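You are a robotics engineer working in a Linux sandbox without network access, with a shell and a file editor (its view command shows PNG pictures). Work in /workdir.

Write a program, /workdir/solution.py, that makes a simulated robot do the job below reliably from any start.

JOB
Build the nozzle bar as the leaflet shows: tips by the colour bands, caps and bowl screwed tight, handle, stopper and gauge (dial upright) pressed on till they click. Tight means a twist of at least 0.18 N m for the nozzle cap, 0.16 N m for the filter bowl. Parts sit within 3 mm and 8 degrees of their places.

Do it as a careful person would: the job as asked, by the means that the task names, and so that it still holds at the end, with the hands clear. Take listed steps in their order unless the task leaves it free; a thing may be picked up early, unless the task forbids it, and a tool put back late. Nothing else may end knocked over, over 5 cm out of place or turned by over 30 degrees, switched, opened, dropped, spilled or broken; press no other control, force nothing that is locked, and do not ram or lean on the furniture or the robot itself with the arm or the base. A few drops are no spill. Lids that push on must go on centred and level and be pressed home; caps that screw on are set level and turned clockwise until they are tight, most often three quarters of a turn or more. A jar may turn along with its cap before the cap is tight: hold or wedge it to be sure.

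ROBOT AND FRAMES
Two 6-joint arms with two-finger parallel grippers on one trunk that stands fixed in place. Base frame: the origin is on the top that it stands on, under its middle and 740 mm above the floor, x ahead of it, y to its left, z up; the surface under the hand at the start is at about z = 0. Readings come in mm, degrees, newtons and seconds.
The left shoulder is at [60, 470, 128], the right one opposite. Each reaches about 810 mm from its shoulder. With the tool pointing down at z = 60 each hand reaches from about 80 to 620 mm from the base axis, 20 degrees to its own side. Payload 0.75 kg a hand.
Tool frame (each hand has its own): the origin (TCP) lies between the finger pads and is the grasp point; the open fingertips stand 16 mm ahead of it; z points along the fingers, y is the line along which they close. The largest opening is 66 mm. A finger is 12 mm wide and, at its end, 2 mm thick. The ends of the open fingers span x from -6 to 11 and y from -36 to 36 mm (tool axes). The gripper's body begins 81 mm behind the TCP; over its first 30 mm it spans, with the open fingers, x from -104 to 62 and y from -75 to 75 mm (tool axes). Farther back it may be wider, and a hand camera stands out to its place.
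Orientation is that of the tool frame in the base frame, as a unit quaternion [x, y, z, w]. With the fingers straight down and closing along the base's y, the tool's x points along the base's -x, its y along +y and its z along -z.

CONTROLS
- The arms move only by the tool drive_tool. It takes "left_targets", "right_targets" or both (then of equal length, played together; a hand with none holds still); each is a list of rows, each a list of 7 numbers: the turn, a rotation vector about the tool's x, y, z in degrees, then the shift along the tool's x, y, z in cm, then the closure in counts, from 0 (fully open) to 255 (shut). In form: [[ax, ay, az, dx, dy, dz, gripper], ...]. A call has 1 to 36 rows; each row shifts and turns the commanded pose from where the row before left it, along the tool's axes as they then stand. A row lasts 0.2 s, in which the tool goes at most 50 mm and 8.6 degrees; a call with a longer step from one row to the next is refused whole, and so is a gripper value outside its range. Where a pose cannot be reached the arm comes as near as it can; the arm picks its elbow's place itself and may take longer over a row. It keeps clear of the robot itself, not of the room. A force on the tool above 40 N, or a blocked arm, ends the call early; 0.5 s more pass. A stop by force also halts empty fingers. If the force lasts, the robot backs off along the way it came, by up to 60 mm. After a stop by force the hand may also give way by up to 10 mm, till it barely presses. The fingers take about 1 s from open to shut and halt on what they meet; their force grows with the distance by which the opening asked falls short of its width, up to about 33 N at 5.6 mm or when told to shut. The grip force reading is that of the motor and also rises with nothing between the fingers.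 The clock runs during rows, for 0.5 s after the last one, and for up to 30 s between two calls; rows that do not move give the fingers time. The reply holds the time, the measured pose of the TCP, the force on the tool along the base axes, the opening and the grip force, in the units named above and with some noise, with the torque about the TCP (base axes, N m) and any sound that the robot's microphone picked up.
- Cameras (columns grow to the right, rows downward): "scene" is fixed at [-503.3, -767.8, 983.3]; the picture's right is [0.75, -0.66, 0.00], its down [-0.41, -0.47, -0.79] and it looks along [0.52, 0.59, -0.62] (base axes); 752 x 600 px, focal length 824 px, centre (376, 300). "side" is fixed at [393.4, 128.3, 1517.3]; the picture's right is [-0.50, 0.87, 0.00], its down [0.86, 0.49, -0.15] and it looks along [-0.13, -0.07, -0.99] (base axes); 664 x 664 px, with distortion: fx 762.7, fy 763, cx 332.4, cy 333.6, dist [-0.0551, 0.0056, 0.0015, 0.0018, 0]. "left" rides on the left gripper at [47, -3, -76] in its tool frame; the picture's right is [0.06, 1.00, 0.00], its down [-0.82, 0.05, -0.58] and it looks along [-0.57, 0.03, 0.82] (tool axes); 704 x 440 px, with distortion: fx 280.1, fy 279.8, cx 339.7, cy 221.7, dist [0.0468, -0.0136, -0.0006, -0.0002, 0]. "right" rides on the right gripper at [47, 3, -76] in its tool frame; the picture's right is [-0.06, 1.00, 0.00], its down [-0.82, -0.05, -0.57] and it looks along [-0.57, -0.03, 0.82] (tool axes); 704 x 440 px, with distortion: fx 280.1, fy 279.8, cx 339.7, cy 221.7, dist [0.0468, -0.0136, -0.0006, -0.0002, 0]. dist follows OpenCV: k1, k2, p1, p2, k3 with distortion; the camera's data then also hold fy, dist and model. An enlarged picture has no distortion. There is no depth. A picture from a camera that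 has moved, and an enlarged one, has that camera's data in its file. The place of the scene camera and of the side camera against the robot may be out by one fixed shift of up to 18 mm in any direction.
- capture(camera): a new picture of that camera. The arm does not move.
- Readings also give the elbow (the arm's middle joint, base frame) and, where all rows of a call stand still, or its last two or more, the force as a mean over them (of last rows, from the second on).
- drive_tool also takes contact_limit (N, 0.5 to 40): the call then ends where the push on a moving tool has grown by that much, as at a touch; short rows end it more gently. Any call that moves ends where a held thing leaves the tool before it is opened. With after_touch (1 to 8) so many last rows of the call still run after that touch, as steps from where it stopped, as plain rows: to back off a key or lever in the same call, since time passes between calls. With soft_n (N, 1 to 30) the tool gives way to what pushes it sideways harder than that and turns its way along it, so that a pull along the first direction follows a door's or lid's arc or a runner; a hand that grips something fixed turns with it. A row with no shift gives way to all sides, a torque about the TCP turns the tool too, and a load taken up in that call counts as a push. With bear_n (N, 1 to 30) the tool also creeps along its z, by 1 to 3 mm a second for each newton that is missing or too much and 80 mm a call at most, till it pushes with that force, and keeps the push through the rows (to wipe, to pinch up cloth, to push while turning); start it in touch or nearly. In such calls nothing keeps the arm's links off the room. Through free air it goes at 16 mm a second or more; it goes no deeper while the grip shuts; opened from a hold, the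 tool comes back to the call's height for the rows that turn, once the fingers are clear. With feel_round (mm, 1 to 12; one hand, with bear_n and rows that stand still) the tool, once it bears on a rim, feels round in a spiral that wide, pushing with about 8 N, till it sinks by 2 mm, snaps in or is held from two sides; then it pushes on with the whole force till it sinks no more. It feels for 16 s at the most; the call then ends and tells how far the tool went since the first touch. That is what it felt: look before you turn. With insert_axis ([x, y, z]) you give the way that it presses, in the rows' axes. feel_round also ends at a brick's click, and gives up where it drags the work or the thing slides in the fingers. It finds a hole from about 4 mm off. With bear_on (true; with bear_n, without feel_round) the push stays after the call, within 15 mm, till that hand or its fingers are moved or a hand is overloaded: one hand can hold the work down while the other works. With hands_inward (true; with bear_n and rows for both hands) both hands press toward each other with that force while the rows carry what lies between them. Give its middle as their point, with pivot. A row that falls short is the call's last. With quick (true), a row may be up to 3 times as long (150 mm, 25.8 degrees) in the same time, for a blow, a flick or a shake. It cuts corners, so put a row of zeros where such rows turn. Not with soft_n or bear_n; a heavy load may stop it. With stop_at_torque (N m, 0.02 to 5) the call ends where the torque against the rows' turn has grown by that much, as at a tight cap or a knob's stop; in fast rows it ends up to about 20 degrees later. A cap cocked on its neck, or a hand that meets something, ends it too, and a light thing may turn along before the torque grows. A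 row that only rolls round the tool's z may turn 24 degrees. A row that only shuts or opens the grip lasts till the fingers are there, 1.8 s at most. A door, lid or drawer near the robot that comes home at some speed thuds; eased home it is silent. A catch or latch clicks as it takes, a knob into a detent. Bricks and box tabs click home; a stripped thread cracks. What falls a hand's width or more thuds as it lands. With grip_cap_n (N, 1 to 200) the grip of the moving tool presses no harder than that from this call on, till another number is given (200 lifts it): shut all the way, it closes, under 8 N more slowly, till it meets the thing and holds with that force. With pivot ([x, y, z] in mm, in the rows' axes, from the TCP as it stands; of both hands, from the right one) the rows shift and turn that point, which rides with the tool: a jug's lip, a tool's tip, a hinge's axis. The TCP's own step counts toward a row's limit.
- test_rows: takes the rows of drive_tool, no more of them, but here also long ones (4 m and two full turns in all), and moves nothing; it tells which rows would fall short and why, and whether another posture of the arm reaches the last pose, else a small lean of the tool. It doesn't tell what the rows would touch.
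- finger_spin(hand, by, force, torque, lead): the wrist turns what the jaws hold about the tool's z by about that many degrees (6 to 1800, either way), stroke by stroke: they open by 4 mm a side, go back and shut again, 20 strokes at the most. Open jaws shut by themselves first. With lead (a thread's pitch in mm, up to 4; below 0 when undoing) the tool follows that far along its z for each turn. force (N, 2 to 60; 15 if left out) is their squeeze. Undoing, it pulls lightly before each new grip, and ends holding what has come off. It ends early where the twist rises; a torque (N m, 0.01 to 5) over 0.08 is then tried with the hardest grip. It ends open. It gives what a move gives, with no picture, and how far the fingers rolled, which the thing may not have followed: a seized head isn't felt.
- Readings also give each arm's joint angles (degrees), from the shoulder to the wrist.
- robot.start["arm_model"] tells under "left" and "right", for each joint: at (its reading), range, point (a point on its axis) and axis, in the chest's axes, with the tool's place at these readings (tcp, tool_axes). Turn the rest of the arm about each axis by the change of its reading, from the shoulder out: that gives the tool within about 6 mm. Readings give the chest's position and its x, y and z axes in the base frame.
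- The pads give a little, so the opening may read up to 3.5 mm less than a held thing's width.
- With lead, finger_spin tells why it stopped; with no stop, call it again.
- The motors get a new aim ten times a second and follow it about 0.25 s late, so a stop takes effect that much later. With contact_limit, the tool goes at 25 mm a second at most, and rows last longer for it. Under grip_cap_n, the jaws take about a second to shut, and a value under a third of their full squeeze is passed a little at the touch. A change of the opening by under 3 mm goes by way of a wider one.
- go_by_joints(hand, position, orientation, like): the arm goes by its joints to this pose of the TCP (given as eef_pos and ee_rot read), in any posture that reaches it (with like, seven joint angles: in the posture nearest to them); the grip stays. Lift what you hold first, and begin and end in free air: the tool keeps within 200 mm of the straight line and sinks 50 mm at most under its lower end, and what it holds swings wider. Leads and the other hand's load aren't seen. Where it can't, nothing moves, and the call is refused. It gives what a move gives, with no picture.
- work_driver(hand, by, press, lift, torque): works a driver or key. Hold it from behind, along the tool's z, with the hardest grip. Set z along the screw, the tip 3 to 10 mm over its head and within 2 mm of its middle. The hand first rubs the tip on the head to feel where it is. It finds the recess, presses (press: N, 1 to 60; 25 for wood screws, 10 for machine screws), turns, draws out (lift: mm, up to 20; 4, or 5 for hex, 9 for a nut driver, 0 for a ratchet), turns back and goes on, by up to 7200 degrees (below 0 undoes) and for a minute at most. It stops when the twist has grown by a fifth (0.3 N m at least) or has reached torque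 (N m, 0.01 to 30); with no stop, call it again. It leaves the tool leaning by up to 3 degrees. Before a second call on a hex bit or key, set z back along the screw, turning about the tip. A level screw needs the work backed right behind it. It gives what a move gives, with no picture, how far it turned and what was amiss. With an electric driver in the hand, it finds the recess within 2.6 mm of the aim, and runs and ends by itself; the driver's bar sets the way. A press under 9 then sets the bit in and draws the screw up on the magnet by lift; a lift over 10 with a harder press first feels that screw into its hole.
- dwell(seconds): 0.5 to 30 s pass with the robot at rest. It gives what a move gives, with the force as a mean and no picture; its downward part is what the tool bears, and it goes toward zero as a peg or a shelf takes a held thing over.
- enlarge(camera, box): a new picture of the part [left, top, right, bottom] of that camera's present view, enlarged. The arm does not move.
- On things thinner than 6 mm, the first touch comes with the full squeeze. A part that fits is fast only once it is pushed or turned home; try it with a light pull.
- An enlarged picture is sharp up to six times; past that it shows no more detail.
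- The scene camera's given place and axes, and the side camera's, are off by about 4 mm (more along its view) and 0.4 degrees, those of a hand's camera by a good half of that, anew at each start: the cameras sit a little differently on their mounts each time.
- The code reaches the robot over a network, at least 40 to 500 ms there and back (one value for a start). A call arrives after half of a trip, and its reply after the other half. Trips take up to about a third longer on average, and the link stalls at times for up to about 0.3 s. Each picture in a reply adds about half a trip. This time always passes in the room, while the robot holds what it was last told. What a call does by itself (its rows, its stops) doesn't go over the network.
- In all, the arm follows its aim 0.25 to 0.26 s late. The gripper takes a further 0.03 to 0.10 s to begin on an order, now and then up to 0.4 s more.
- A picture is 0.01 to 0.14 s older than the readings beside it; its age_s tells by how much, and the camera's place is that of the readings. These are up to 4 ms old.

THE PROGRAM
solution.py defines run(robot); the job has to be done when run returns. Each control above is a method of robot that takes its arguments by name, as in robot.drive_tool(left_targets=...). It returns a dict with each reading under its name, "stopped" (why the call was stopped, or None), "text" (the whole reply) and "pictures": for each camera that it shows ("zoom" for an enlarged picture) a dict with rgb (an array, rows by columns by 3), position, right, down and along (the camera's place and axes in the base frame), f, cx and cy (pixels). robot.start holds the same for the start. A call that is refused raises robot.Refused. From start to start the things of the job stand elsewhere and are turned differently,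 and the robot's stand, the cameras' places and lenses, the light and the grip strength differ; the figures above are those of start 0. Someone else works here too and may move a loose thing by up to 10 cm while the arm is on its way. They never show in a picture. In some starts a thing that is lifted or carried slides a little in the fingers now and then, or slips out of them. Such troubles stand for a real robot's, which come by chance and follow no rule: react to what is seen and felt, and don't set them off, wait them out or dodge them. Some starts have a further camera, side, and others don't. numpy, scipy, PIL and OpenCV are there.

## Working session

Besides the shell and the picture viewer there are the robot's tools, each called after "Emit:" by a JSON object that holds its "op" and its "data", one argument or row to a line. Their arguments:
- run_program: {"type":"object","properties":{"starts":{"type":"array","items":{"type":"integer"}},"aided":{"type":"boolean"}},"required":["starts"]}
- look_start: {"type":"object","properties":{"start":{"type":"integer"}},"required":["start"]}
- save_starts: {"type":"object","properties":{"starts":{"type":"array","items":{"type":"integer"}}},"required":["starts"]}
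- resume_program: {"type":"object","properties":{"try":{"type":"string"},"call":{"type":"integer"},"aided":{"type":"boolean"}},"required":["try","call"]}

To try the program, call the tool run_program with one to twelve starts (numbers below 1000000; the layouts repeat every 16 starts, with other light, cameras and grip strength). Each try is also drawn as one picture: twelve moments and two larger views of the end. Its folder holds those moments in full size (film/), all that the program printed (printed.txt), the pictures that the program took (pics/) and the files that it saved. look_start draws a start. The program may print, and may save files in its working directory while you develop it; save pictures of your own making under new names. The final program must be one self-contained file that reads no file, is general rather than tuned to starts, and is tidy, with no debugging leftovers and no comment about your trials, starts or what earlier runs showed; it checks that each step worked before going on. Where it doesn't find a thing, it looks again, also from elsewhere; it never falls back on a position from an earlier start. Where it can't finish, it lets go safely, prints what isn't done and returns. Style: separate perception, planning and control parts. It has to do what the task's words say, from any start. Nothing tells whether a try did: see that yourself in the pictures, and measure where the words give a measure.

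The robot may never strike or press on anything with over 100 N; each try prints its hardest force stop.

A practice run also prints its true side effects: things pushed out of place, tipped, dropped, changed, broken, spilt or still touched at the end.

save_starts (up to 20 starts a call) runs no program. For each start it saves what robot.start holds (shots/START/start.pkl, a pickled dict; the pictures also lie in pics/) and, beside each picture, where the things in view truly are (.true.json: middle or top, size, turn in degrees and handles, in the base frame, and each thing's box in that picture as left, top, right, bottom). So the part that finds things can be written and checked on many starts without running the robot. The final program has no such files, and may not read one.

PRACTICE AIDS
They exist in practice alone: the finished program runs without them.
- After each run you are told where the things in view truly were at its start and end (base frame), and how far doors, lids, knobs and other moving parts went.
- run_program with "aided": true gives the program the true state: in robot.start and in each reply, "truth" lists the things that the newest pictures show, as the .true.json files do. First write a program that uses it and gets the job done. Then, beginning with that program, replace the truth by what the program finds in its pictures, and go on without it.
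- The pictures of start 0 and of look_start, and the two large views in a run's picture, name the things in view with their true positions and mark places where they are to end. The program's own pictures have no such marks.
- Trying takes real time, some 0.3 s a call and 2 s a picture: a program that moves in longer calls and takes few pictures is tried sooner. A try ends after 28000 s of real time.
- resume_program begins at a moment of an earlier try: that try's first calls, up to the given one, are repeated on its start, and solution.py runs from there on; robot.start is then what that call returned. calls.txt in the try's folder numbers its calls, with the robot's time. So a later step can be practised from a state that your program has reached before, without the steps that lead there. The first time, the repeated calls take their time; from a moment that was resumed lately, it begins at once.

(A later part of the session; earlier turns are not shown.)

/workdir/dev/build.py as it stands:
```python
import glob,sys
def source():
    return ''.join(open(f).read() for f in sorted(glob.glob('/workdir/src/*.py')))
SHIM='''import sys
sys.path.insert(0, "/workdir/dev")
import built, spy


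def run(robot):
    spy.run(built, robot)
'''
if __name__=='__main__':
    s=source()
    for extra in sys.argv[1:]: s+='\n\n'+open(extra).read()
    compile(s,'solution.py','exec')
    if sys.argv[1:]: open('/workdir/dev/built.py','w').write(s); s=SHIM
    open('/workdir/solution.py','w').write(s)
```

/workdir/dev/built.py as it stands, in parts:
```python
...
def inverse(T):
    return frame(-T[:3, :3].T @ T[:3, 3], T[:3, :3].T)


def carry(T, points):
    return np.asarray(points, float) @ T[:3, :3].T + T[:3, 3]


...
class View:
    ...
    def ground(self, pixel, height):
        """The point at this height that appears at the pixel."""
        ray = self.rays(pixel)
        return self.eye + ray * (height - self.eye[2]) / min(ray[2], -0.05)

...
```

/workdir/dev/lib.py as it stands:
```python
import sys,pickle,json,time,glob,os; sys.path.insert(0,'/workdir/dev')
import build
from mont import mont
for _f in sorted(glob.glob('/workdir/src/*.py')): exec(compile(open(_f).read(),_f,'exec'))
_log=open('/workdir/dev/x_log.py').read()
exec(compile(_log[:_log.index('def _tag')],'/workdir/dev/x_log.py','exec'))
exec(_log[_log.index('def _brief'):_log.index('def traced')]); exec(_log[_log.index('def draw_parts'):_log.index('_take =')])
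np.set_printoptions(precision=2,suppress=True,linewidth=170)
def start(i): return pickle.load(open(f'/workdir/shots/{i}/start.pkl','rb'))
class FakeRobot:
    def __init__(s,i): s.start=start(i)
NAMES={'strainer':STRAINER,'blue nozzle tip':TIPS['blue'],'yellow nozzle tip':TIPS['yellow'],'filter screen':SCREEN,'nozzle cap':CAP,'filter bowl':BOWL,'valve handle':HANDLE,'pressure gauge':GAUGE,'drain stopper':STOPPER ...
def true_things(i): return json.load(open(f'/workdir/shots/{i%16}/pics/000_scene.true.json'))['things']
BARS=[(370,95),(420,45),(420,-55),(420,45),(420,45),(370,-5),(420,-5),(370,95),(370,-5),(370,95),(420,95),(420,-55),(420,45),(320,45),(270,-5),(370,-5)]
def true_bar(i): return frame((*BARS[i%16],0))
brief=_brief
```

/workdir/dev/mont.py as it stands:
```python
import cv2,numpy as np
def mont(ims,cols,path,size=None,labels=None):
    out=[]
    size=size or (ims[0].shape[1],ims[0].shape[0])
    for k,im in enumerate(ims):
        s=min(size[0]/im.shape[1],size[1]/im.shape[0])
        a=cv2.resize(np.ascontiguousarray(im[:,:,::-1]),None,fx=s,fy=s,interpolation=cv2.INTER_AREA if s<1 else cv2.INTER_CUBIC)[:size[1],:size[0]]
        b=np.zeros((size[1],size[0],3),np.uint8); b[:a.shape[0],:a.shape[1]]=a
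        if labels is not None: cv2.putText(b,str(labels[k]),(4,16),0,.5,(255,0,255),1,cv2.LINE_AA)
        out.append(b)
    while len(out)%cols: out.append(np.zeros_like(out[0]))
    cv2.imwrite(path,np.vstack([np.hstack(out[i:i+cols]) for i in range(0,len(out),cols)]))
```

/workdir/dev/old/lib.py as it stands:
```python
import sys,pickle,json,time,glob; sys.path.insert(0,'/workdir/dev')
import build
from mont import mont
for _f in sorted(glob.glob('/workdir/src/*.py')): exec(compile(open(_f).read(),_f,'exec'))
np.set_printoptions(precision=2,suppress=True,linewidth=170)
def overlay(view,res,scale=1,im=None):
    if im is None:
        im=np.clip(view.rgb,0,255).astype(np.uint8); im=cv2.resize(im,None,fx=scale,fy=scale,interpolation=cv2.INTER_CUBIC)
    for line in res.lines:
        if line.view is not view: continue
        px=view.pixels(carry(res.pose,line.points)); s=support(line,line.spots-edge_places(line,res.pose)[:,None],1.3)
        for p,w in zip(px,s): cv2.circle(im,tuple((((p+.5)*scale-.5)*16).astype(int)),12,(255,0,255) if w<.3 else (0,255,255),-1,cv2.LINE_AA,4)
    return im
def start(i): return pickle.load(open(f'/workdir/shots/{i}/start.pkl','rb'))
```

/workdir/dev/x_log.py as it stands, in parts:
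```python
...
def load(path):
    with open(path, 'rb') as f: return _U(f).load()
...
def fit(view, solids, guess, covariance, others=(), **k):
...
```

View /workdir/pics/s.png

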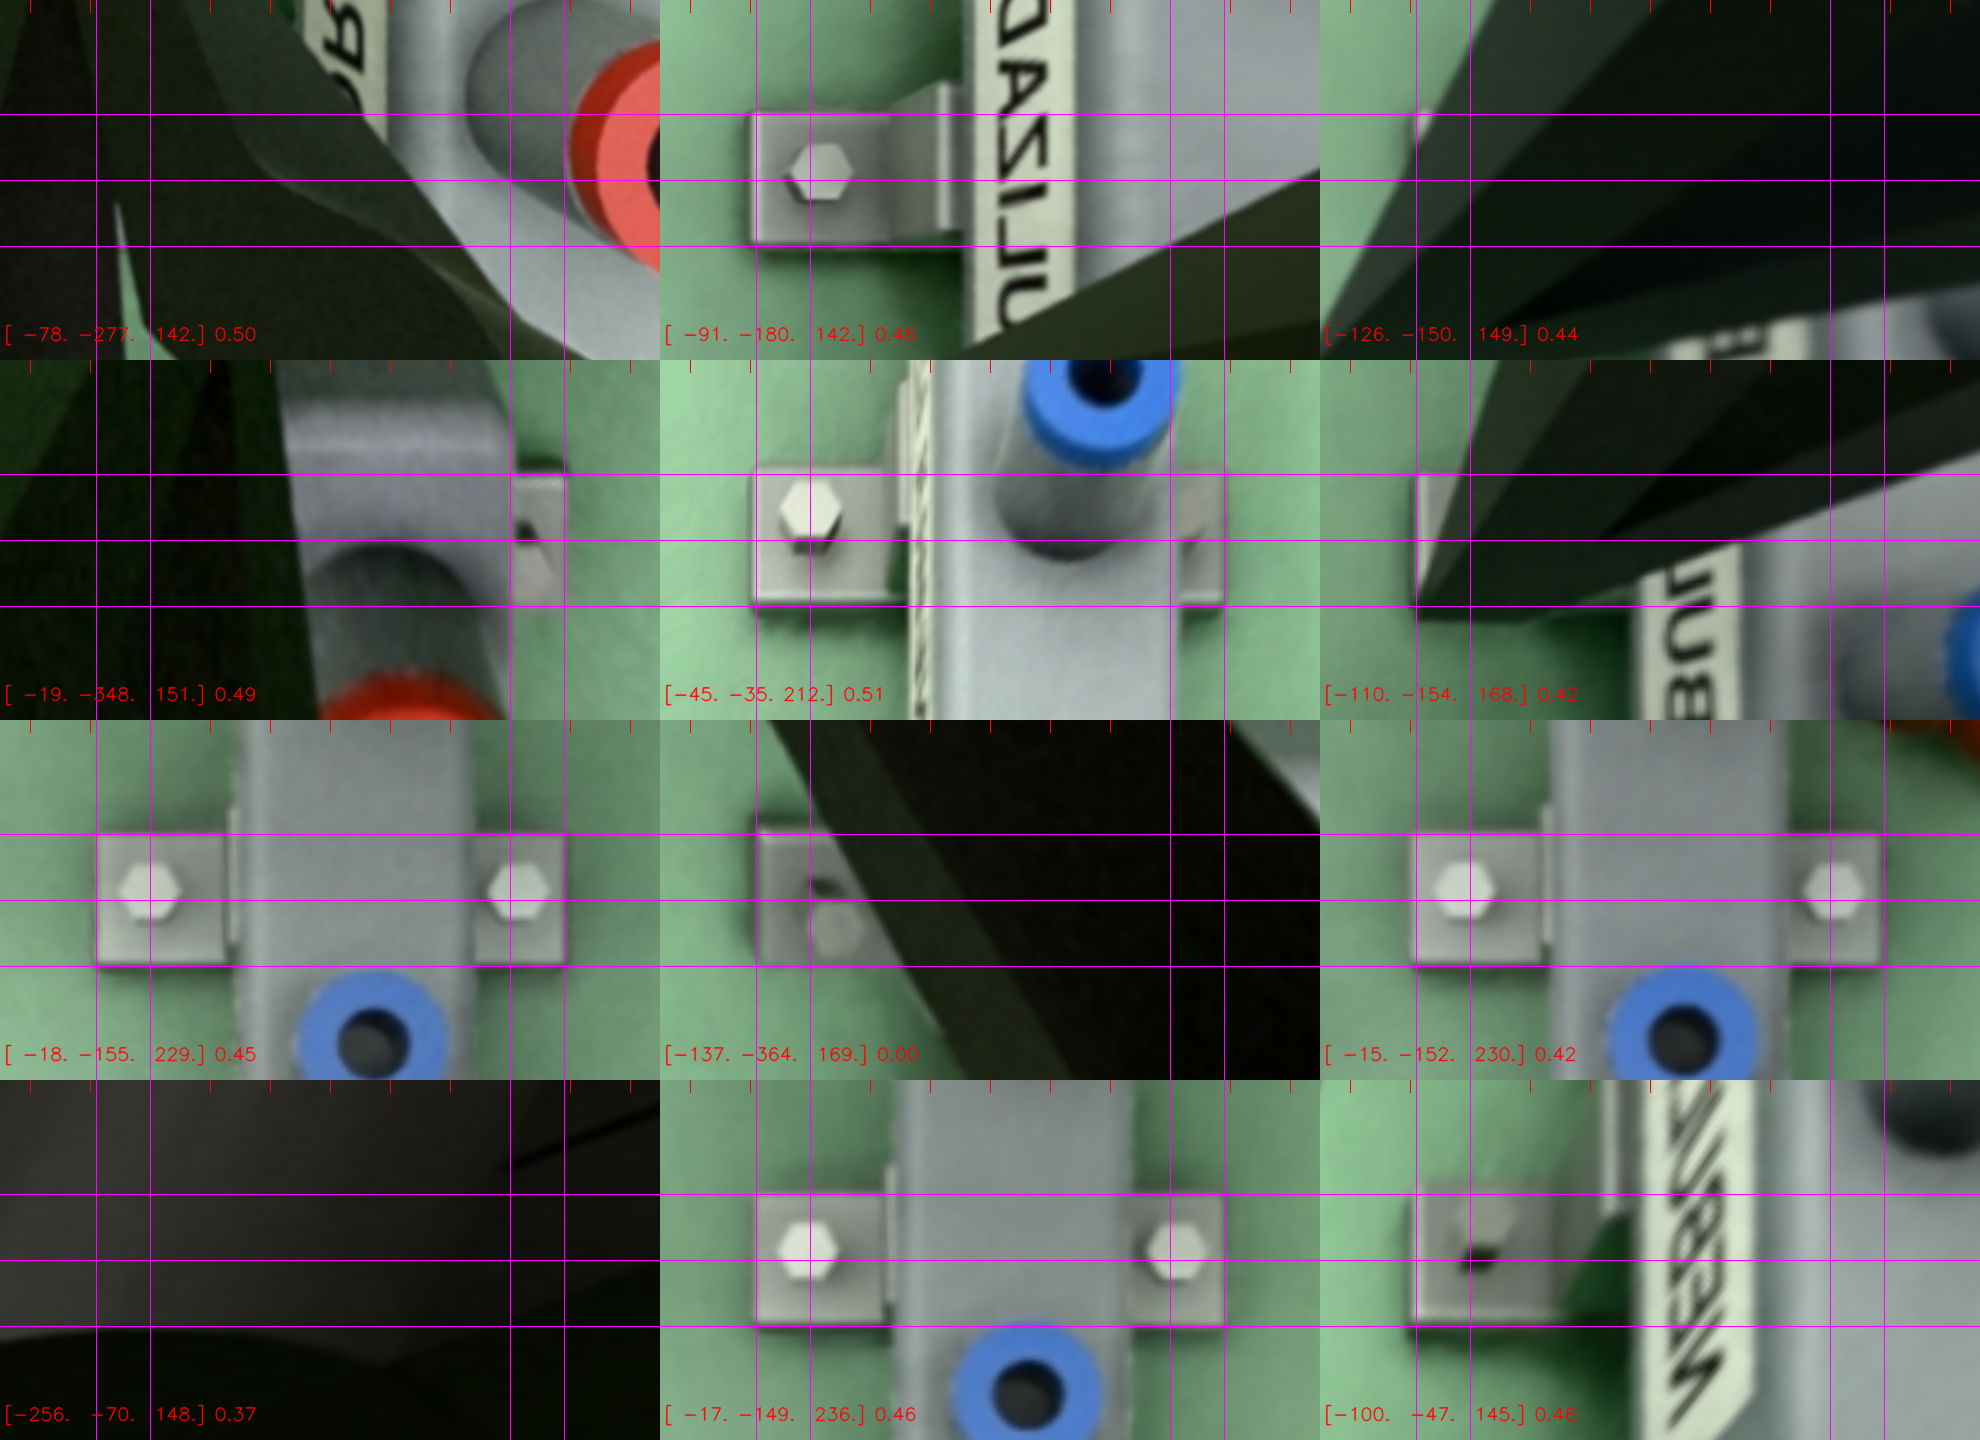

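```bash
cd /workdir/dev && cat > t_sock.py <<'EOF'
from lib import *
def brackets(paint):
    return [s for y in (-207.4,205) for s in (box((-39,39),(y-11,y+11),(0,4),paint), box((-17.5,17.5),(y-11,y+11),(4,19.4),paint))]
ims=[]
for d in sorted(glob.glob('../runs/023_*')):
  for f in sorted(glob.glob(d+'/f*_sight_socket.pkl')+glob.glob(d+'/f*_inspect.pkl')):
    view,solids,guess,cov,others,k=load(f)
    if len(solids)<5: continue
    # socket nearest to the view's centre
    c=carry(inverse(guess),view.ground(view.centre,75))[1]
    y=min((STEM_Y,GAUGE_Y,STOPPER_Y,FILTER_Y,*NECK_YS),key=lambda y:abs(y-c))
    if y in NECK_YS: continue
    others=[e for e in others if e[0] not in BRACKETS]
    out=[]
    for s in (solids,solids+brackets('grey')):
        r=fit(view,s,guess,cov,others,**k)
        out.append('%s %.2f %3d'%(carry(inverse(guess)@r.pose,(0,y,72))-(0,y,72),r.score,r.count))
    print(f[12:38],y,*out,sep=' | ')
    if '41' in d and y==STEM_Y: ims.append(overlay(view,r))
mont(ims[:12],3,'../pics/s.png',(660,412))
EOF
python3 t_sock.py 2>&1 | awk '{print}' | cut -c1-130
```

```text
start32/f0580_306_sight_so | 245.0 | [ 0.61 -0.89  0.5 ] 0.43 526 | [ 0.68 -0.86  0.41] 0.42 632
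start32/f0582_309_sight_so | 245.0 | [ 0.64 -1.    0.73] 0.41 554 | [ 0.69 -0.97  0.69] 0.40 657
start32/f0585_312_sight_so | 245.0 | [ 0.75 -0.75  0.6 ] 0.39 538 | [ 0.82 -0.73  0.5 ] 0.39 630
start32/f0588_313_inspect. | 245.0 | [ 0.29 -0.89  0.65] 0.40 522 | [ 0.35 -0.83  0.64] 0.40 624
start32/f0603_324_sight_so | 245.0 | [ 0.53 -1.02  0.59] 0.42 404 | [ 0.57 -1.02  0.46] 0.43 458
start32/f0608_327_sight_so | 245.0 | [ 0.49 -1.01  0.73] 0.41 417 | [ 0.53 -1.    0.65] 0.43 477
start32/f0611_330_sight_so | 245.0 | [ 0.73 -0.6   0.59] 0.37 354 | [ 0.78 -0.58  0.55] 0.41 415
start32/f0614_331_inspect. | 245.0 | [ 0.38 -0.94  0.68] 0.43 385 | [ 0.44 -0.88  0.67] 0.42 484
start32/f0651_336_inspect. | 245.0 | [ 0.38  0.62 -0.19] 0.29 173 | [ 0.42  0.69 -0.43] 0.32 200
start32/f0691_359_sight_so | 170.0 | [-0.36 -1.4  -0.01] 0.43 179 | [-0.44 -1.4   0.21] 0.39 214
start32/f0700_362_sight_so | 170.0 | [-0.48 -2.04 -0.81] 0.44 217 | [-0.29 -1.48 -0.19] 0.43 236
start32/f0724_374_sight_so | -240.0 | [ 0.52  0.09 -0.1 ] 0.37 508 | [ 0.59  0.08 -0.34] 0.37 583
start32/f0730_377_sight_so | -240.0 | [0.17 0.03 1.17] 0.34 461 | [ 0.68  0.07 -0.44] 0.34 539
start32/f0735_380_sight_so | -240.0 | [ 0.64  0.17 -0.38] 0.30 367 | [ 0.74  0.2  -0.59] 0.32 446
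start32/f0740_381_inspect. | -240.0 | [ 0.37  0.08 -0.04] 0.36 479 | [0.37 0.06 0.01] 0.36 586
start32/f0762_392_sight_so | -175.0 | [0.51 0.29 0.35] 0.37 525 | [0.54 0.3  0.36] 0.39 594
start32/f0766_395_sight_so | -175.0 | [ 0.5  -0.05  0.55] 0.36 471 | [ 0.55 -0.03  0.56] 0.37 546
start32/f0769_398_sight_so | -175.0 | [ 0.86 -0.21  0.52] 0.34 362 | [ 0.87 -0.15  0.54] 0.37 438
start32/f0772_399_inspect. | -175.0 | [ 0.52 -0.18  0.16] 0.38 466 | [ 0.55 -0.19  0.14] 0.40 543
start37/f0612_305_sight_so | 245.0 | [ 1.66 -0.36 -0.4 ] 0.42 512 | [ 1.72 -0.31 -0.4 ] 0.38 584
start37/f0615_308_sight_so | 245.0 | [ 1.69 -0.19  0.  ] 0.41 554 | [ 1.8  -0.03 -0.07] 0.37 627
start37/f0618_311_sight_so | 245.0 | [ 1.58 -0.42 -0.11] 0.38 520 | [ 1.63 -0.33 -0.21] 0.35 594
start37/f0621_312_inspect. | 245.0 | [ 1.49 -0.09 -0.15] 0.41 528 | [ 1.59  0.03 -0.22] 0.38 603
start37/f0637_323_sight_so | 245.0 | [ 1.19 -0.    0.06] 0.36 397 | [1.24 0.03 0.08] 0.33 463
start37/f0640_326_sight_so | 245.0 | [1.46 0.15 0.15] 0.37 397 | [1.52 0.2  0.01] 0.35 459
start37/f0645_329_sight_so | 245.0 | [ 1.74 -0.26 -0.39] 0.41 323 | [ 1.76 -0.24 -0.49] 0.37 363
start37/f0648_330_inspect. | 245.0 | [ 1.41 -0.17  0.12] 0.40 355 | [ 1.5  -0.1   0.02] 0.36 431
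start37/f0690_335_inspect. | 245.0 | [ 0.5   0.74 -0.43] 0.38 177 | [0.35 0.66 0.25] 0.33 215
start37/f0747_363_sight_so | 170.0 | [ 0.15 -1.82 -0.41] 0.36 175 | [ 0.14 -1.88 -0.16] 0.33 203
start37/f0751_366_sight_so | 170.0 | [ 0.45 -1.29  0.35] 0.34 191 | [ 0.52 -1.09  0.72] 0.33 202
start37/f0766_375_sight_so | 170.0 | [ 0.35 -2.34  0.22] 0.39 212 | [ 0.35 -2.34  0.22] 0.39 212
start37/f0789_387_sight_so | -240.0 | [1.04 1.12 0.42] 0.40 472 | [1.18 1.06 0.04] 0.34 594
start37/f0792_390_sight_so | -240.0 | [1.3  1.1  0.21] 0.30 455 | [ 1.44  1.1  -0.07] 0.32 538
start37/f0795_393_sight_so | -240.0 | [0.96 0.54 1.23] 0.26 366 | [ 1.54  0.99 -0.3 ] 0.27 444
start37/f0800_394_inspect. | -240.0 | [0.87 1.16 0.22] 0.38 465 | [1.01 1.07 0.01] 0.34 592
start37/f1494_954_sight_so | -175.0 | [2.28 0.37 0.6 ] 0.22 112 | [ 1.18  1.13 -0.91] 0.25 172
start37/f1500_957_sight_so | -175.0 | [2.27 0.29 1.36] 0.28 140 | [ 1.33  0.89 -1.25] 0.22 178
start37/f1508_960_sight_so | -175.0 | [ 1.72 -1.49 -2.13] 0.24 110 | [ 1.71 -2.05 -2.05] 0.23 132
start37/f1511_961_inspect. | -175.0 | [0.55 1.33 0.3 ] 0.25 171 | [0.68 1.27 0.13] 0.26 240
start38/f0729_389_sight_so | 245.0 | [-0.    0.18 -0.35] 0.40 533 | [ 0.06  0.24 -0.4 ] 0.39 641
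start38/f0736_392_sight_so | 245.0 | [ 0.57 -0.28 -0.06] 0.40 549 | [ 0.63 -0.25 -0.14] 0.39 656
start38/f0739_395_sight_so | 245.0 | [ 0.54 -0.35 -0.23] 0.37 542 | [ 0.61 -0.32 -0.36] 0.39 619
start38/f0742_396_inspect. | 245.0 | [ 0.54  0.08 -0.06] 0.39 513 | [ 0.58  0.13 -0.06] 0.39 622
start38/f0757_407_sight_so | 245.0 | [0.5  0.01 0.05] 0.40 402 | [ 0.55 -0.04 -0.18] 0.41 461
start38/f0760_410_sight_so | 245.0 | [ 0.58 -0.08 -0.17] 0.40 408 | [ 0.63 -0.1  -0.35] 0.41 468
start38/f0767_413_sight_so | 245.0 | [ 0.61 -0.34  0.01] 0.40 397 | [ 0.64 -0.33 -0.02] 0.43 452
start38/f0770_414_inspect. | 245.0 | [ 0.54  0.06 -0.11] 0.42 393 | [ 0.61  0.07 -0.27] 0.41 494
start38/f0804_419_inspect. | 245.0 | [ 0.1   1.21 -0.51] 0.34 143 | [ 0.11  1.18 -0.31] 0.33 175
start38/f0848_444_sight_so | 170.0 | [-1.04 -0.63 -0.09] 0.36 136 | [-0.99 -0.84 -0.53] 0.32 170
start38/f0855_447_sight_so | 170.0 | [-0.81 -1.02 -0.02] 0.37 176 | [-0.88 -1.5  -0.98] 0.34 211
start38/f0860_450_sight_so | 170.0 | [-0.75 -1.36 -0.8 ] 0.38 221 | [-0.74 -1.2  -0.62] 0.33 258
start38/f0869_451_inspect. | 170.0 | [-0.54 -0.88  0.17] 0.42 230 | [-0.64 -1.28 -0.55] 0.40 274
start38/f1003_488_sight_so | 170.0 | [-0.56 -1.43 -0.92] 0.41 177 | [-0.59 -1.51 -0.93] 0.39 213
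start38/f1012_491_sight_so | 170.0 | [-0.79 -1.41 -0.88] 0.41 174 | [-0.83 -1.55 -1.17] 0.41 191
start38/f1018_497_sight_so | 170.0 | [-0.38 -1.27 -0.38] 0.38 178 | [-0.44 -1.64 -0.93] 0.38 211
start38/f1021_500_sight_so | 170.0 | [-0.44 -1.22  0.1 ] 0.35 212 | [-0.48 -1.54 -0.39] 0.33 233
start38/f1471_836_sight_so | -175.0 | [ 0.03 -0.12  0.04] 0.44 481 | [ 0.05 -0.11  0.  ] 0.43 564
start38/f1477_839_sight_so | -175.0 | [ 0.24 -0.33 -0.1 ] 0.42 495 | [ 0.26 -0.3  -0.12] 0.42 570
start38/f1486_842_sight_so | -175.0 | [ 0.43 -0.01 -0.17] 0.39 423 | [ 0.44  0.05 -0.16] 0.39 499
start38/f1489_843_inspect. | -175.0 | [ 0.17 -0.1   0.14] 0.45 513 | [ 0.22 -0.09  0.12] 0.43 623
start41/f0570_299_sight_so | 245.0 | [ 0.88 -0.61  0.44] 0.40 548 | [ 0.94 -0.62  0.3 ] 0.41 625
start41/f0577_302_sight_so | 245.0 | [ 1.11 -0.58  0.47] 0.39 574 | [ 1.15 -0.58  0.42] 0.40 653
start41/f0583_305_sight_so | 245.0 | [ 1.13 -0.18  0.53] 0.34 553 | [ 1.23 -0.14  0.47] 0.37 629
start41/f0586_306_inspect. | 245.0 | [ 0.89 -0.44  0.35] 0.39 539 | [ 0.94 -0.44  0.34] 0.39 620
start41/f0601_317_sight_so | 245.0 | [ 0.57 -0.55  0.62] 0.40 391 | [ 0.61 -0.57  0.53] 0.42 446
start41/f0604_320_sight_so | 245.0 | [ 0.74 -0.53  0.61] 0.40 412 | [ 0.78 -0.55  0.55] 0.42 466
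start41/f0609_323_sight_so | 245.0 | [ 1.07 -0.52  0.39] 0.42 396 | [ 1.09 -0.53  0.36] 0.46 433
start41/f0612_324_inspect. | 245.0 | [ 0.96 -0.67  0.58] 0.43 386 | [ 0.99 -0.69  0.57] 0.44 451
start41/f0647_329_inspect. | 245.0 | [0.1  0.14 0.18] 0.33 148 | [0.06 0.17 0.18] 0.34 170
start41/f0699_354_sight_so | 245.0 | [-0.22 -2.67  0.09] 0.23 203 | [-0.31  0.45  0.36] 0.28 242
start41/f0703_357_sight_so | 170.0 | [-0.06 -3.06  0.31] 0.23 209 | [0.06 0.49 0.34] 0.26 254
start41/f0709_360_sight_so | 170.0 | [0.1  0.95 0.28] 0.25 218 | [0.05 0.81 0.37] 0.26 268
start41/f0712_363_sight_so | 245.0 | [-0.25 -2.28  0.04] 0.21 203 | [-0.39  0.54  0.3 ] 0.27 242
start41/f0714_366_sight_so | 170.0 | [-0.2  -3.22  0.6 ] 0.23 205 | [-0.05  0.41  0.56] 0.26 250
start41/f0721_369_sight_so | 170.0 | [-0.22 -2.83 -1.6 ] 0.30 223 | [0.02 0.58 0.43] 0.25 290
start41/f0730_370_inspect. | 170.0 | [-0.14  0.67  0.55] 0.23 337 | [-0.1   0.44  0.58] 0.26 365
start41/f0813_418_sight_so | 245.0 | [-0.79  2.1   1.29] 0.24 298 | [-0.89  2.15  1.12] 0.32 345
start41/f0816_421_sight_so | 245.0 | [-0.55  2.43  0.91] 0.23 280 | [-0.96  2.08  0.97] 0.30 340
start41/f0819_424_sight_so | 245.0 | [-0.45  1.23  0.77] 0.21 250 | [-0.8   2.1   0.97] 0.30 306
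start41/f0822_427_sight_so | 245.0 | [-0.84  1.94  1.13] 0.24 316 | [-0.94  1.97  0.99] 0.32 366
start41/f0829_430_sight_so | 245.0 | [-0.79  2.02  1.27] 0.24 274 | [-0.96  2.01  1.18] 0.33 324
start41/f0838_433_sight_so | 170.0 | [-0.39 -2.07  0.56] 0.16 213 | [-0.25  2.23  0.56] 0.30 241
start41/f0841_436_sight_so | 245.0 | [-0.89  1.95  1.08] 0.25 294 | [-0.99  1.99  0.93] 0.34 337
start41/f0843_439_sight_so | 245.0 | [-0.68  0.25  0.95] 0.22 276 | [-0.78  1.96  1.  ] 0.33 310
start41/f0847_442_sight_so | 170.0 | [-0.48 -1.46 -0.19] 0.23 238 | [-0.27  1.89  0.61] 0.34 281
start41/f0850_445_sight_so | 245.0 | [-0.98  1.78  0.98] 0.24 290 | [-1.07  1.83  0.79] 0.33 333
start41/f0854_448_sight_so | 245.0 | [-0.64  0.26  0.83] 0.24 255 | [-0.71  1.78  0.92] 0.33 300
start41/f0863_451_sight_so | 170.0 | [-0.55 -2.94  0.71] 0.25 241 | [-0.32  1.71  0.74] 0.33 276
start41/f0937_490_sight_so | 170.0 | [-0.28  0.3   0.6 ] 0.24 199 | [-0.27  0.36  0.49] 0.27 245
start41/f0943_493_sight_so | 170.0 | [-0.37  1.75 -1.66] 0.26 218 | [-0.13  0.63  0.41] 0.26 263
start41/f0946_496_sight_so | 170.0 | [-0.18  0.88 -0.72] 0.25 258 | [-0.02  0.38  0.35] 0.26 311
start41/f0949_499_sight_so | 170.0 | [-0.36 -2.21  0.42] 0.21 207 | [-0.29  0.3   0.41] 0.26 245
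start41/f0951_502_sight_so | 170.0 | [-0.05  0.53  0.69] 0.23 225 | [-0.03  0.5   0.66] 0.26 269
start41/f0956_505_sight_so | 170.0 | [0.1  0.67 0.57] 0.24 223 | [0.12 0.64 0.57] 0.24 279
start41/f0959_508_sight_so | 170.0 | [-0.5  -1.96  0.34] 0.24 212 | [-0.44  0.26  0.43] 0.27 247
start41/f0963_511_sight_so | 170.0 | [-0.24 -2.26  0.52] 0.25 229 | [-0.18  0.19  0.58] 0.26 283
start41/f0967_514_sight_so | 170.0 | [0.18 2.88 0.43] 0.30 195 | [0.15 0.64 0.07] 0.27 241
start41/f0970_517_sight_so | 170.0 | [-0.19  0.14  0.58] 0.23 225 | [-0.18  0.11  0.49] 0.25 274
start41/f0972_520_sight_so | 170.0 | [0.01 0.13 0.45] 0.27 218 | [0.03 0.   0.5 ] 0.27 279
start41/f0975_523_sight_so | 170.0 | [0.16 2.19 0.43] 0.29 218 | [0.23 0.36 0.49] 0.22 267
start41/f1042_557_sight_so | -240.0 | [ 1.68 -0.55 -0.39] 0.42 566 | [ 1.67 -0.56 -0.38] 0.42 586
start41/f1045_560_sight_so | -240.0 | [ 1.7  -0.66 -0.36] 0.36 508 | [ 1.71 -0.65 -0.37] 0.35 523
start41/f1048_563_sight_so | -240.0 | [ 1.73 -0.54 -0.09] 0.31 448 | [ 1.68 -0.55 -0.05] 0.30 477
start41/f1051_564_inspect. | -240.0 | [ 1.37 -0.67 -0.07] 0.42 483 | [ 1.33 -0.69 -0.05] 0.43 515
start41/f1070_569_inspect. | -240.0 | [ 0.41 -0.36  0.18] 0.38 544 | [ 0.32 -0.41  0.76] 0.36 630
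start41/f1095_586_sight_so | -175.0 | [-2.06  0.03  0.95] 0.39 538 | [-2.05  0.05  0.97] 0.37 604
start41/f1099_589_sight_so | -175.0 | [-1.73  0.05  1.27] 0.36 483 | [-1.72  0.06  1.28] 0.34 548
start41/f1103_592_sight_so | -175.0 | [-1.71  0.28  0.96] 0.31 378 | [-1.73  0.31  1.06] 0.29 444
start41/f1106_593_inspect. | -175.0 | [-2.3  -0.01  1.14] 0.37 433 | [-2.35  0.03  1.15] 0.34 504
start43/f0366_223_inspect. | 170.0 | [-0.22  0.44  0.58] 0.35 429 | [-0.17  0.54  0.33] 0.34 457
start43/f0608_312_sight_so | 245.0 | [ 0.27 -0.09 -0.1 ] 0.43 519 | [ 0.32 -0.03 -0.09] 0.42 614
start43/f0614_315_sight_so | 245.0 | [ 0.31 -0.36  0.11] 0.41 539 | [ 0.37 -0.25  0.13] 0.40 639
start43/f0617_318_sight_so | 245.0 | [ 0.06 -0.02  0.16] 0.39 502 | [0.15 0.01 0.08] 0.38 623
start43/f0620_319_inspect. | 245.0 | [ 0.1   0.21 -0.62] 0.40 489 | [ 0.16  0.23 -0.63] 0.40 591
start43/f0633_330_sight_so | 245.0 | [0.41 0.23 0.33] 0.43 406 | [0.43 0.23 0.31] 0.43 473
start43/f0636_333_sight_so | 245.0 | [0.39 0.21 0.12] 0.43 419 | [0.43 0.2  0.03] 0.43 479
start43/f0641_336_sight_so | 245.0 | [ 0.06 -0.27 -0.13] 0.41 393 | [ 0.1  -0.26 -0.16] 0.44 449
start43/f0644_337_inspect. | 245.0 | [ 0.38 -0.03  0.1 ] 0.40 310 | [ 0.41 -0.02  0.05] 0.41 395
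start43/f0686_342_inspect. | 245.0 | [ 0.44  0.64 -0.64] 0.34 180 | [ 0.49  0.67 -0.85] 0.37 213
start43/f0731_365_sight_so | 170.0 | [-0.99  2.9  -1.32] 0.29 115 | [-1.17 -1.56 -0.72] 0.28 151
start43/f0745_371_sight_so | 170.0 | [-1.37 -1.71 -0.92] 0.40 114 | [-1.37 -1.63 -0.76] 0.34 149
start43/f0754_374_sight_so | 170.0 | [-1.46 -2.63 -1.4 ] 0.42 153 | [-1.4  -2.29 -0.98] 0.37 171
start43/f1134_518_sight_so | -175.0 | [-0.15  0.55  0.21] 0.46  61 | [-0.3   1.64  0.97] 0.32 122
start43/f1137_521_sight_so | -175.0 | [-0.    0.65  0.35] 0.49 118 | [-0.01  1.35 -0.27] 0.36 177
start45/f0321_280_sight_so | -175.0 | [ 0.79 -0.35  0.73] 0.46 762 | [ 0.78 -0.33  0.84] 0.45 839
start45/f0752_469_sight_so | 245.0 | [-0.33  0.87  0.54] 0.36 362 | [-0.34  0.81  0.58] 0.38 415
start45/f0754_472_sight_so | 245.0 | [-0.04  1.3   1.04] 0.37 347 | [-0.02  1.22  1.01] 0.39 402
start45/f0763_475_sight_so | 245.0 | [0.03 1.29 0.56] 0.34 336 | [0.01 1.21 0.54] 0.36 392
start45/f0766_478_sight_so | 245.0 | [-0.06  1.28  1.02] 0.34 415 | [-0.06  1.19  1.03] 0.38 460
start45/f0773_481_sight_so | 245.0 | [0.2  1.15 0.97] 0.36 346 | [0.19 1.08 0.96] 0.39 400
start45/f0781_484_sight_so | 170.0 | [0.25 1.53 0.88] 0.39 353 | [0.23 1.51 0.88] 0.40 398
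start45/f0784_485_inspect. | 170.0 | [0.18 1.55 0.31] 0.45 559 | [0.15 1.48 0.36] 0.45 614
start45/f1020_573_sight_so | 245.0 | [0.19 0.32 0.1 ] 0.41 538 | [0.25 0.35 0.05] 0.41 634
start45/f1022_576_sight_so | 245.0 | [0.45 0.46 0.06] 0.41 543 | [ 0.51  0.48 -0.02] 0.39 646
start45/f1025_579_sight_so | 245.0 | [0.24 0.67 0.13] 0.35 501 | [0.31 0.71 0.05] 0.37 580
start45/f1028_580_inspect. | 245.0 | [0.21 0.63 0.08] 0.39 526 | [0.29 0.71 0.06] 0.39 626
start45/f1040_591_sight_so | 245.0 | [0.34 0.75 0.11] 0.43 410 | [0.37 0.74 0.03] 0.43 471
start45/f1042_594_sight_so | 245.0 | [0.07 0.5  0.13] 0.41 399 | [0.11 0.49 0.02] 0.42 465
start45/f1045_597_sight_so | 245.0 | [ 0.34  0.54 -0.1 ] 0.38 353 | [ 0.41  0.55 -0.16] 0.41 409
start45/f1048_598_inspect. | 245.0 | [ 0.41  0.67 -0.1 ] 0.42 381 | [ 0.48  0.73 -0.1 ] 0.42 482
start45/f1086_603_inspect. | 245.0 | [-0.12  1.2  -0.27] 0.35 178 | [-0.06  1.25 -0.53] 0.37 209
start45/f1126_626_sight_so | 170.0 | [-0.36 -0.85 -0.49] 0.47 174 | [-0.45 -1.31 -0.86] 0.42 208
start45/f1131_629_sight_so | 170.0 | [-0.37 -1.24 -0.48] 0.45 213 | [-0.39 -1.27 -0.47] 0.40 245
start45/f1152_641_sight_so | -240.0 | [ 0.73 -0.11 -0.15] 0.40 433 | [ 0.75 -0.17 -0.31] 0.37 530
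start45/f1155_644_sight_so | -240.0 | [ 0.87  0.06 -0.34] 0.35 451 | [ 0.98  0.02 -0.75] 0.32 535
start45/f1158_647_sight_so | -240.0 | [ 0.8  -0.05 -0.54] 0.28 353 | [ 1.02 -0.07 -1.14] 0.30 447
start45/f1161_648_inspect. | -240.0 | [ 0.81 -0.27 -0.48] 0.38 466 | [ 0.79 -0.34 -0.28] 0.34 577
start45/f1180_662_sight_so | -175.0 | [ 0.61  0.47 -0.21] 0.23 146 | [ 0.63  0.5  -0.  ] 0.25 212
start45/f1187_665_sight_so | -175.0 | [ 0.79  0.38 -0.69] 0.24 150 | [ 0.68  0.46 -0.23] 0.25 207
start45/f1196_668_sight_so | -175.0 | [0.92 0.55 0.09] 0.25 161 | [0.95 0.56 0.12] 0.26 216
start45/f1199_669_inspect. | -175.0 | [0.48 0.23 0.14] 0.30 190 | [0.55 0.22 0.11] 0.30 265
start46/f0709_353_inspect. | 170.0 | [-0.58  0.39  0.64] 0.36 421 | [-0.58  0.42  0.56] 0.39 453
start46/f0908_424_sight_so | 245.0 | [ 0.6  -0.52  0.2 ] 0.41 501 | [ 0.67 -0.5   0.12] 0.41 604
start46/f0913_427_sight_so | 245.0 | [ 0.76 -0.29 -0.  ] 0.41 542 | [ 0.88 -0.3  -0.12] 0.40 656
start46/f0916_430_sight_so | 245.0 | [ 0.84 -0.26  0.29] 0.38 535 | [ 0.91 -0.29  0.19] 0.40 611
start46/f0919_431_inspect. | 245.0 | [ 0.58 -0.33  0.22] 0.40 510 | [ 0.67 -0.32  0.2 ] 0.40 619
start46/f0934_442_sight_so | 245.0 | [ 0.21 -0.61  0.18] 0.42 398 | [ 0.24 -0.61  0.18] 0.43 455
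start46/f0940_445_sight_so | 245.0 | [ 0.66 -0.46  0.1 ] 0.42 397 | [ 0.71 -0.48 -0.05] 0.43 456
start46/f0946_448_sight_so | 245.0 | [ 0.82 -0.23  0.1 ] 0.43 406 | [ 0.88 -0.23  0.04] 0.45 461
start46/f0949_449_inspect. | 245.0 | [ 0.63 -0.62  0.37] 0.43 395 | [ 0.72 -0.59  0.32] 0.42 492
start46/f1023_454_inspect. | 245.0 | [ 0.24  0.18 -0.3 ] 0.25 279 | [ 0.32  0.25 -0.61] 0.28 315
start46/f1078_459_inspect. | 245.0 | [-0.5   0.   -0.06] 0.40 144 | [-0.49 -0.03 -0.19] 0.39 166
start46/f1101_476_sight_so | 245.0 | [ 1.03  0.67 -0.32] 0.26 283 | [ 0.92  0.54 -0.44] 0.33 362
start46/f1105_479_sight_so | 245.0 | [ 1.21  0.91 -0.41] 0.30 294 | [ 0.96  0.56 -0.2 ] 0.36 355
start46/f1110_482_sight_so | 245.0 | [1.04 1.04 0.01] 0.30 310 | [0.82 0.6  0.4 ] 0.35 367
start46/f1117_485_sight_so | 245.0 | [ 1.32  0.93 -0.08] 0.28 293 | [1.12 0.6  0.14] 0.33 371
start46/f1120_488_sight_so | 170.0 | [ 0.95 -1.54 -1.6 ] 0.26 149 | [ 1.44 -0.05  0.16] 0.28 183
start46/f1123_489_inspect. | 245.0 | [ 1.11  1.49 -0.27] 0.32 272 | [ 1.    0.97 -0.1 ] 0.37 342
start46/f1155_505_sight_so | -240.0 | [ 0.99 -0.51  0.54] 0.38 491 | [ 1.06 -0.52  0.3 ] 0.39 572
start46/f1159_508_sight_so | -240.0 | [ 1.29 -0.82  0.34] 0.35 466 | [ 1.38 -0.83  0.06] 0.36 549
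start46/f1162_511_sight_so | -240.0 | [ 1.38 -0.9   0.05] 0.29 340 | [ 1.45 -0.9  -0.07] 0.32 421
start46/f1165_512_inspect. | -240.0 | [ 0.7  -0.6   0.59] 0.38 480 | [ 0.73 -0.6   0.47] 0.37 582
start46/f1180_523_sight_so | -175.0 | [-0.88 -0.24  0.42] 0.43 546 | [-0.9  -0.25  0.48] 0.42 641
start46/f1184_526_sight_so | -175.0 | [-0.85 -0.42  0.25] 0.40 478 | [-0.83 -0.42  0.43] 0.39 578
start46/f1187_529_sight_so | -175.0 | [-0.59 -0.49  0.39] 0.35 387 | [-0.55 -0.5   0.66] 0.35 493
start46/f1192_530_inspect. | -175.0 | [-0.87 -0.58 -0.12] 0.45 540 | [-0.87 -0.59 -0.01] 0.44 629
```

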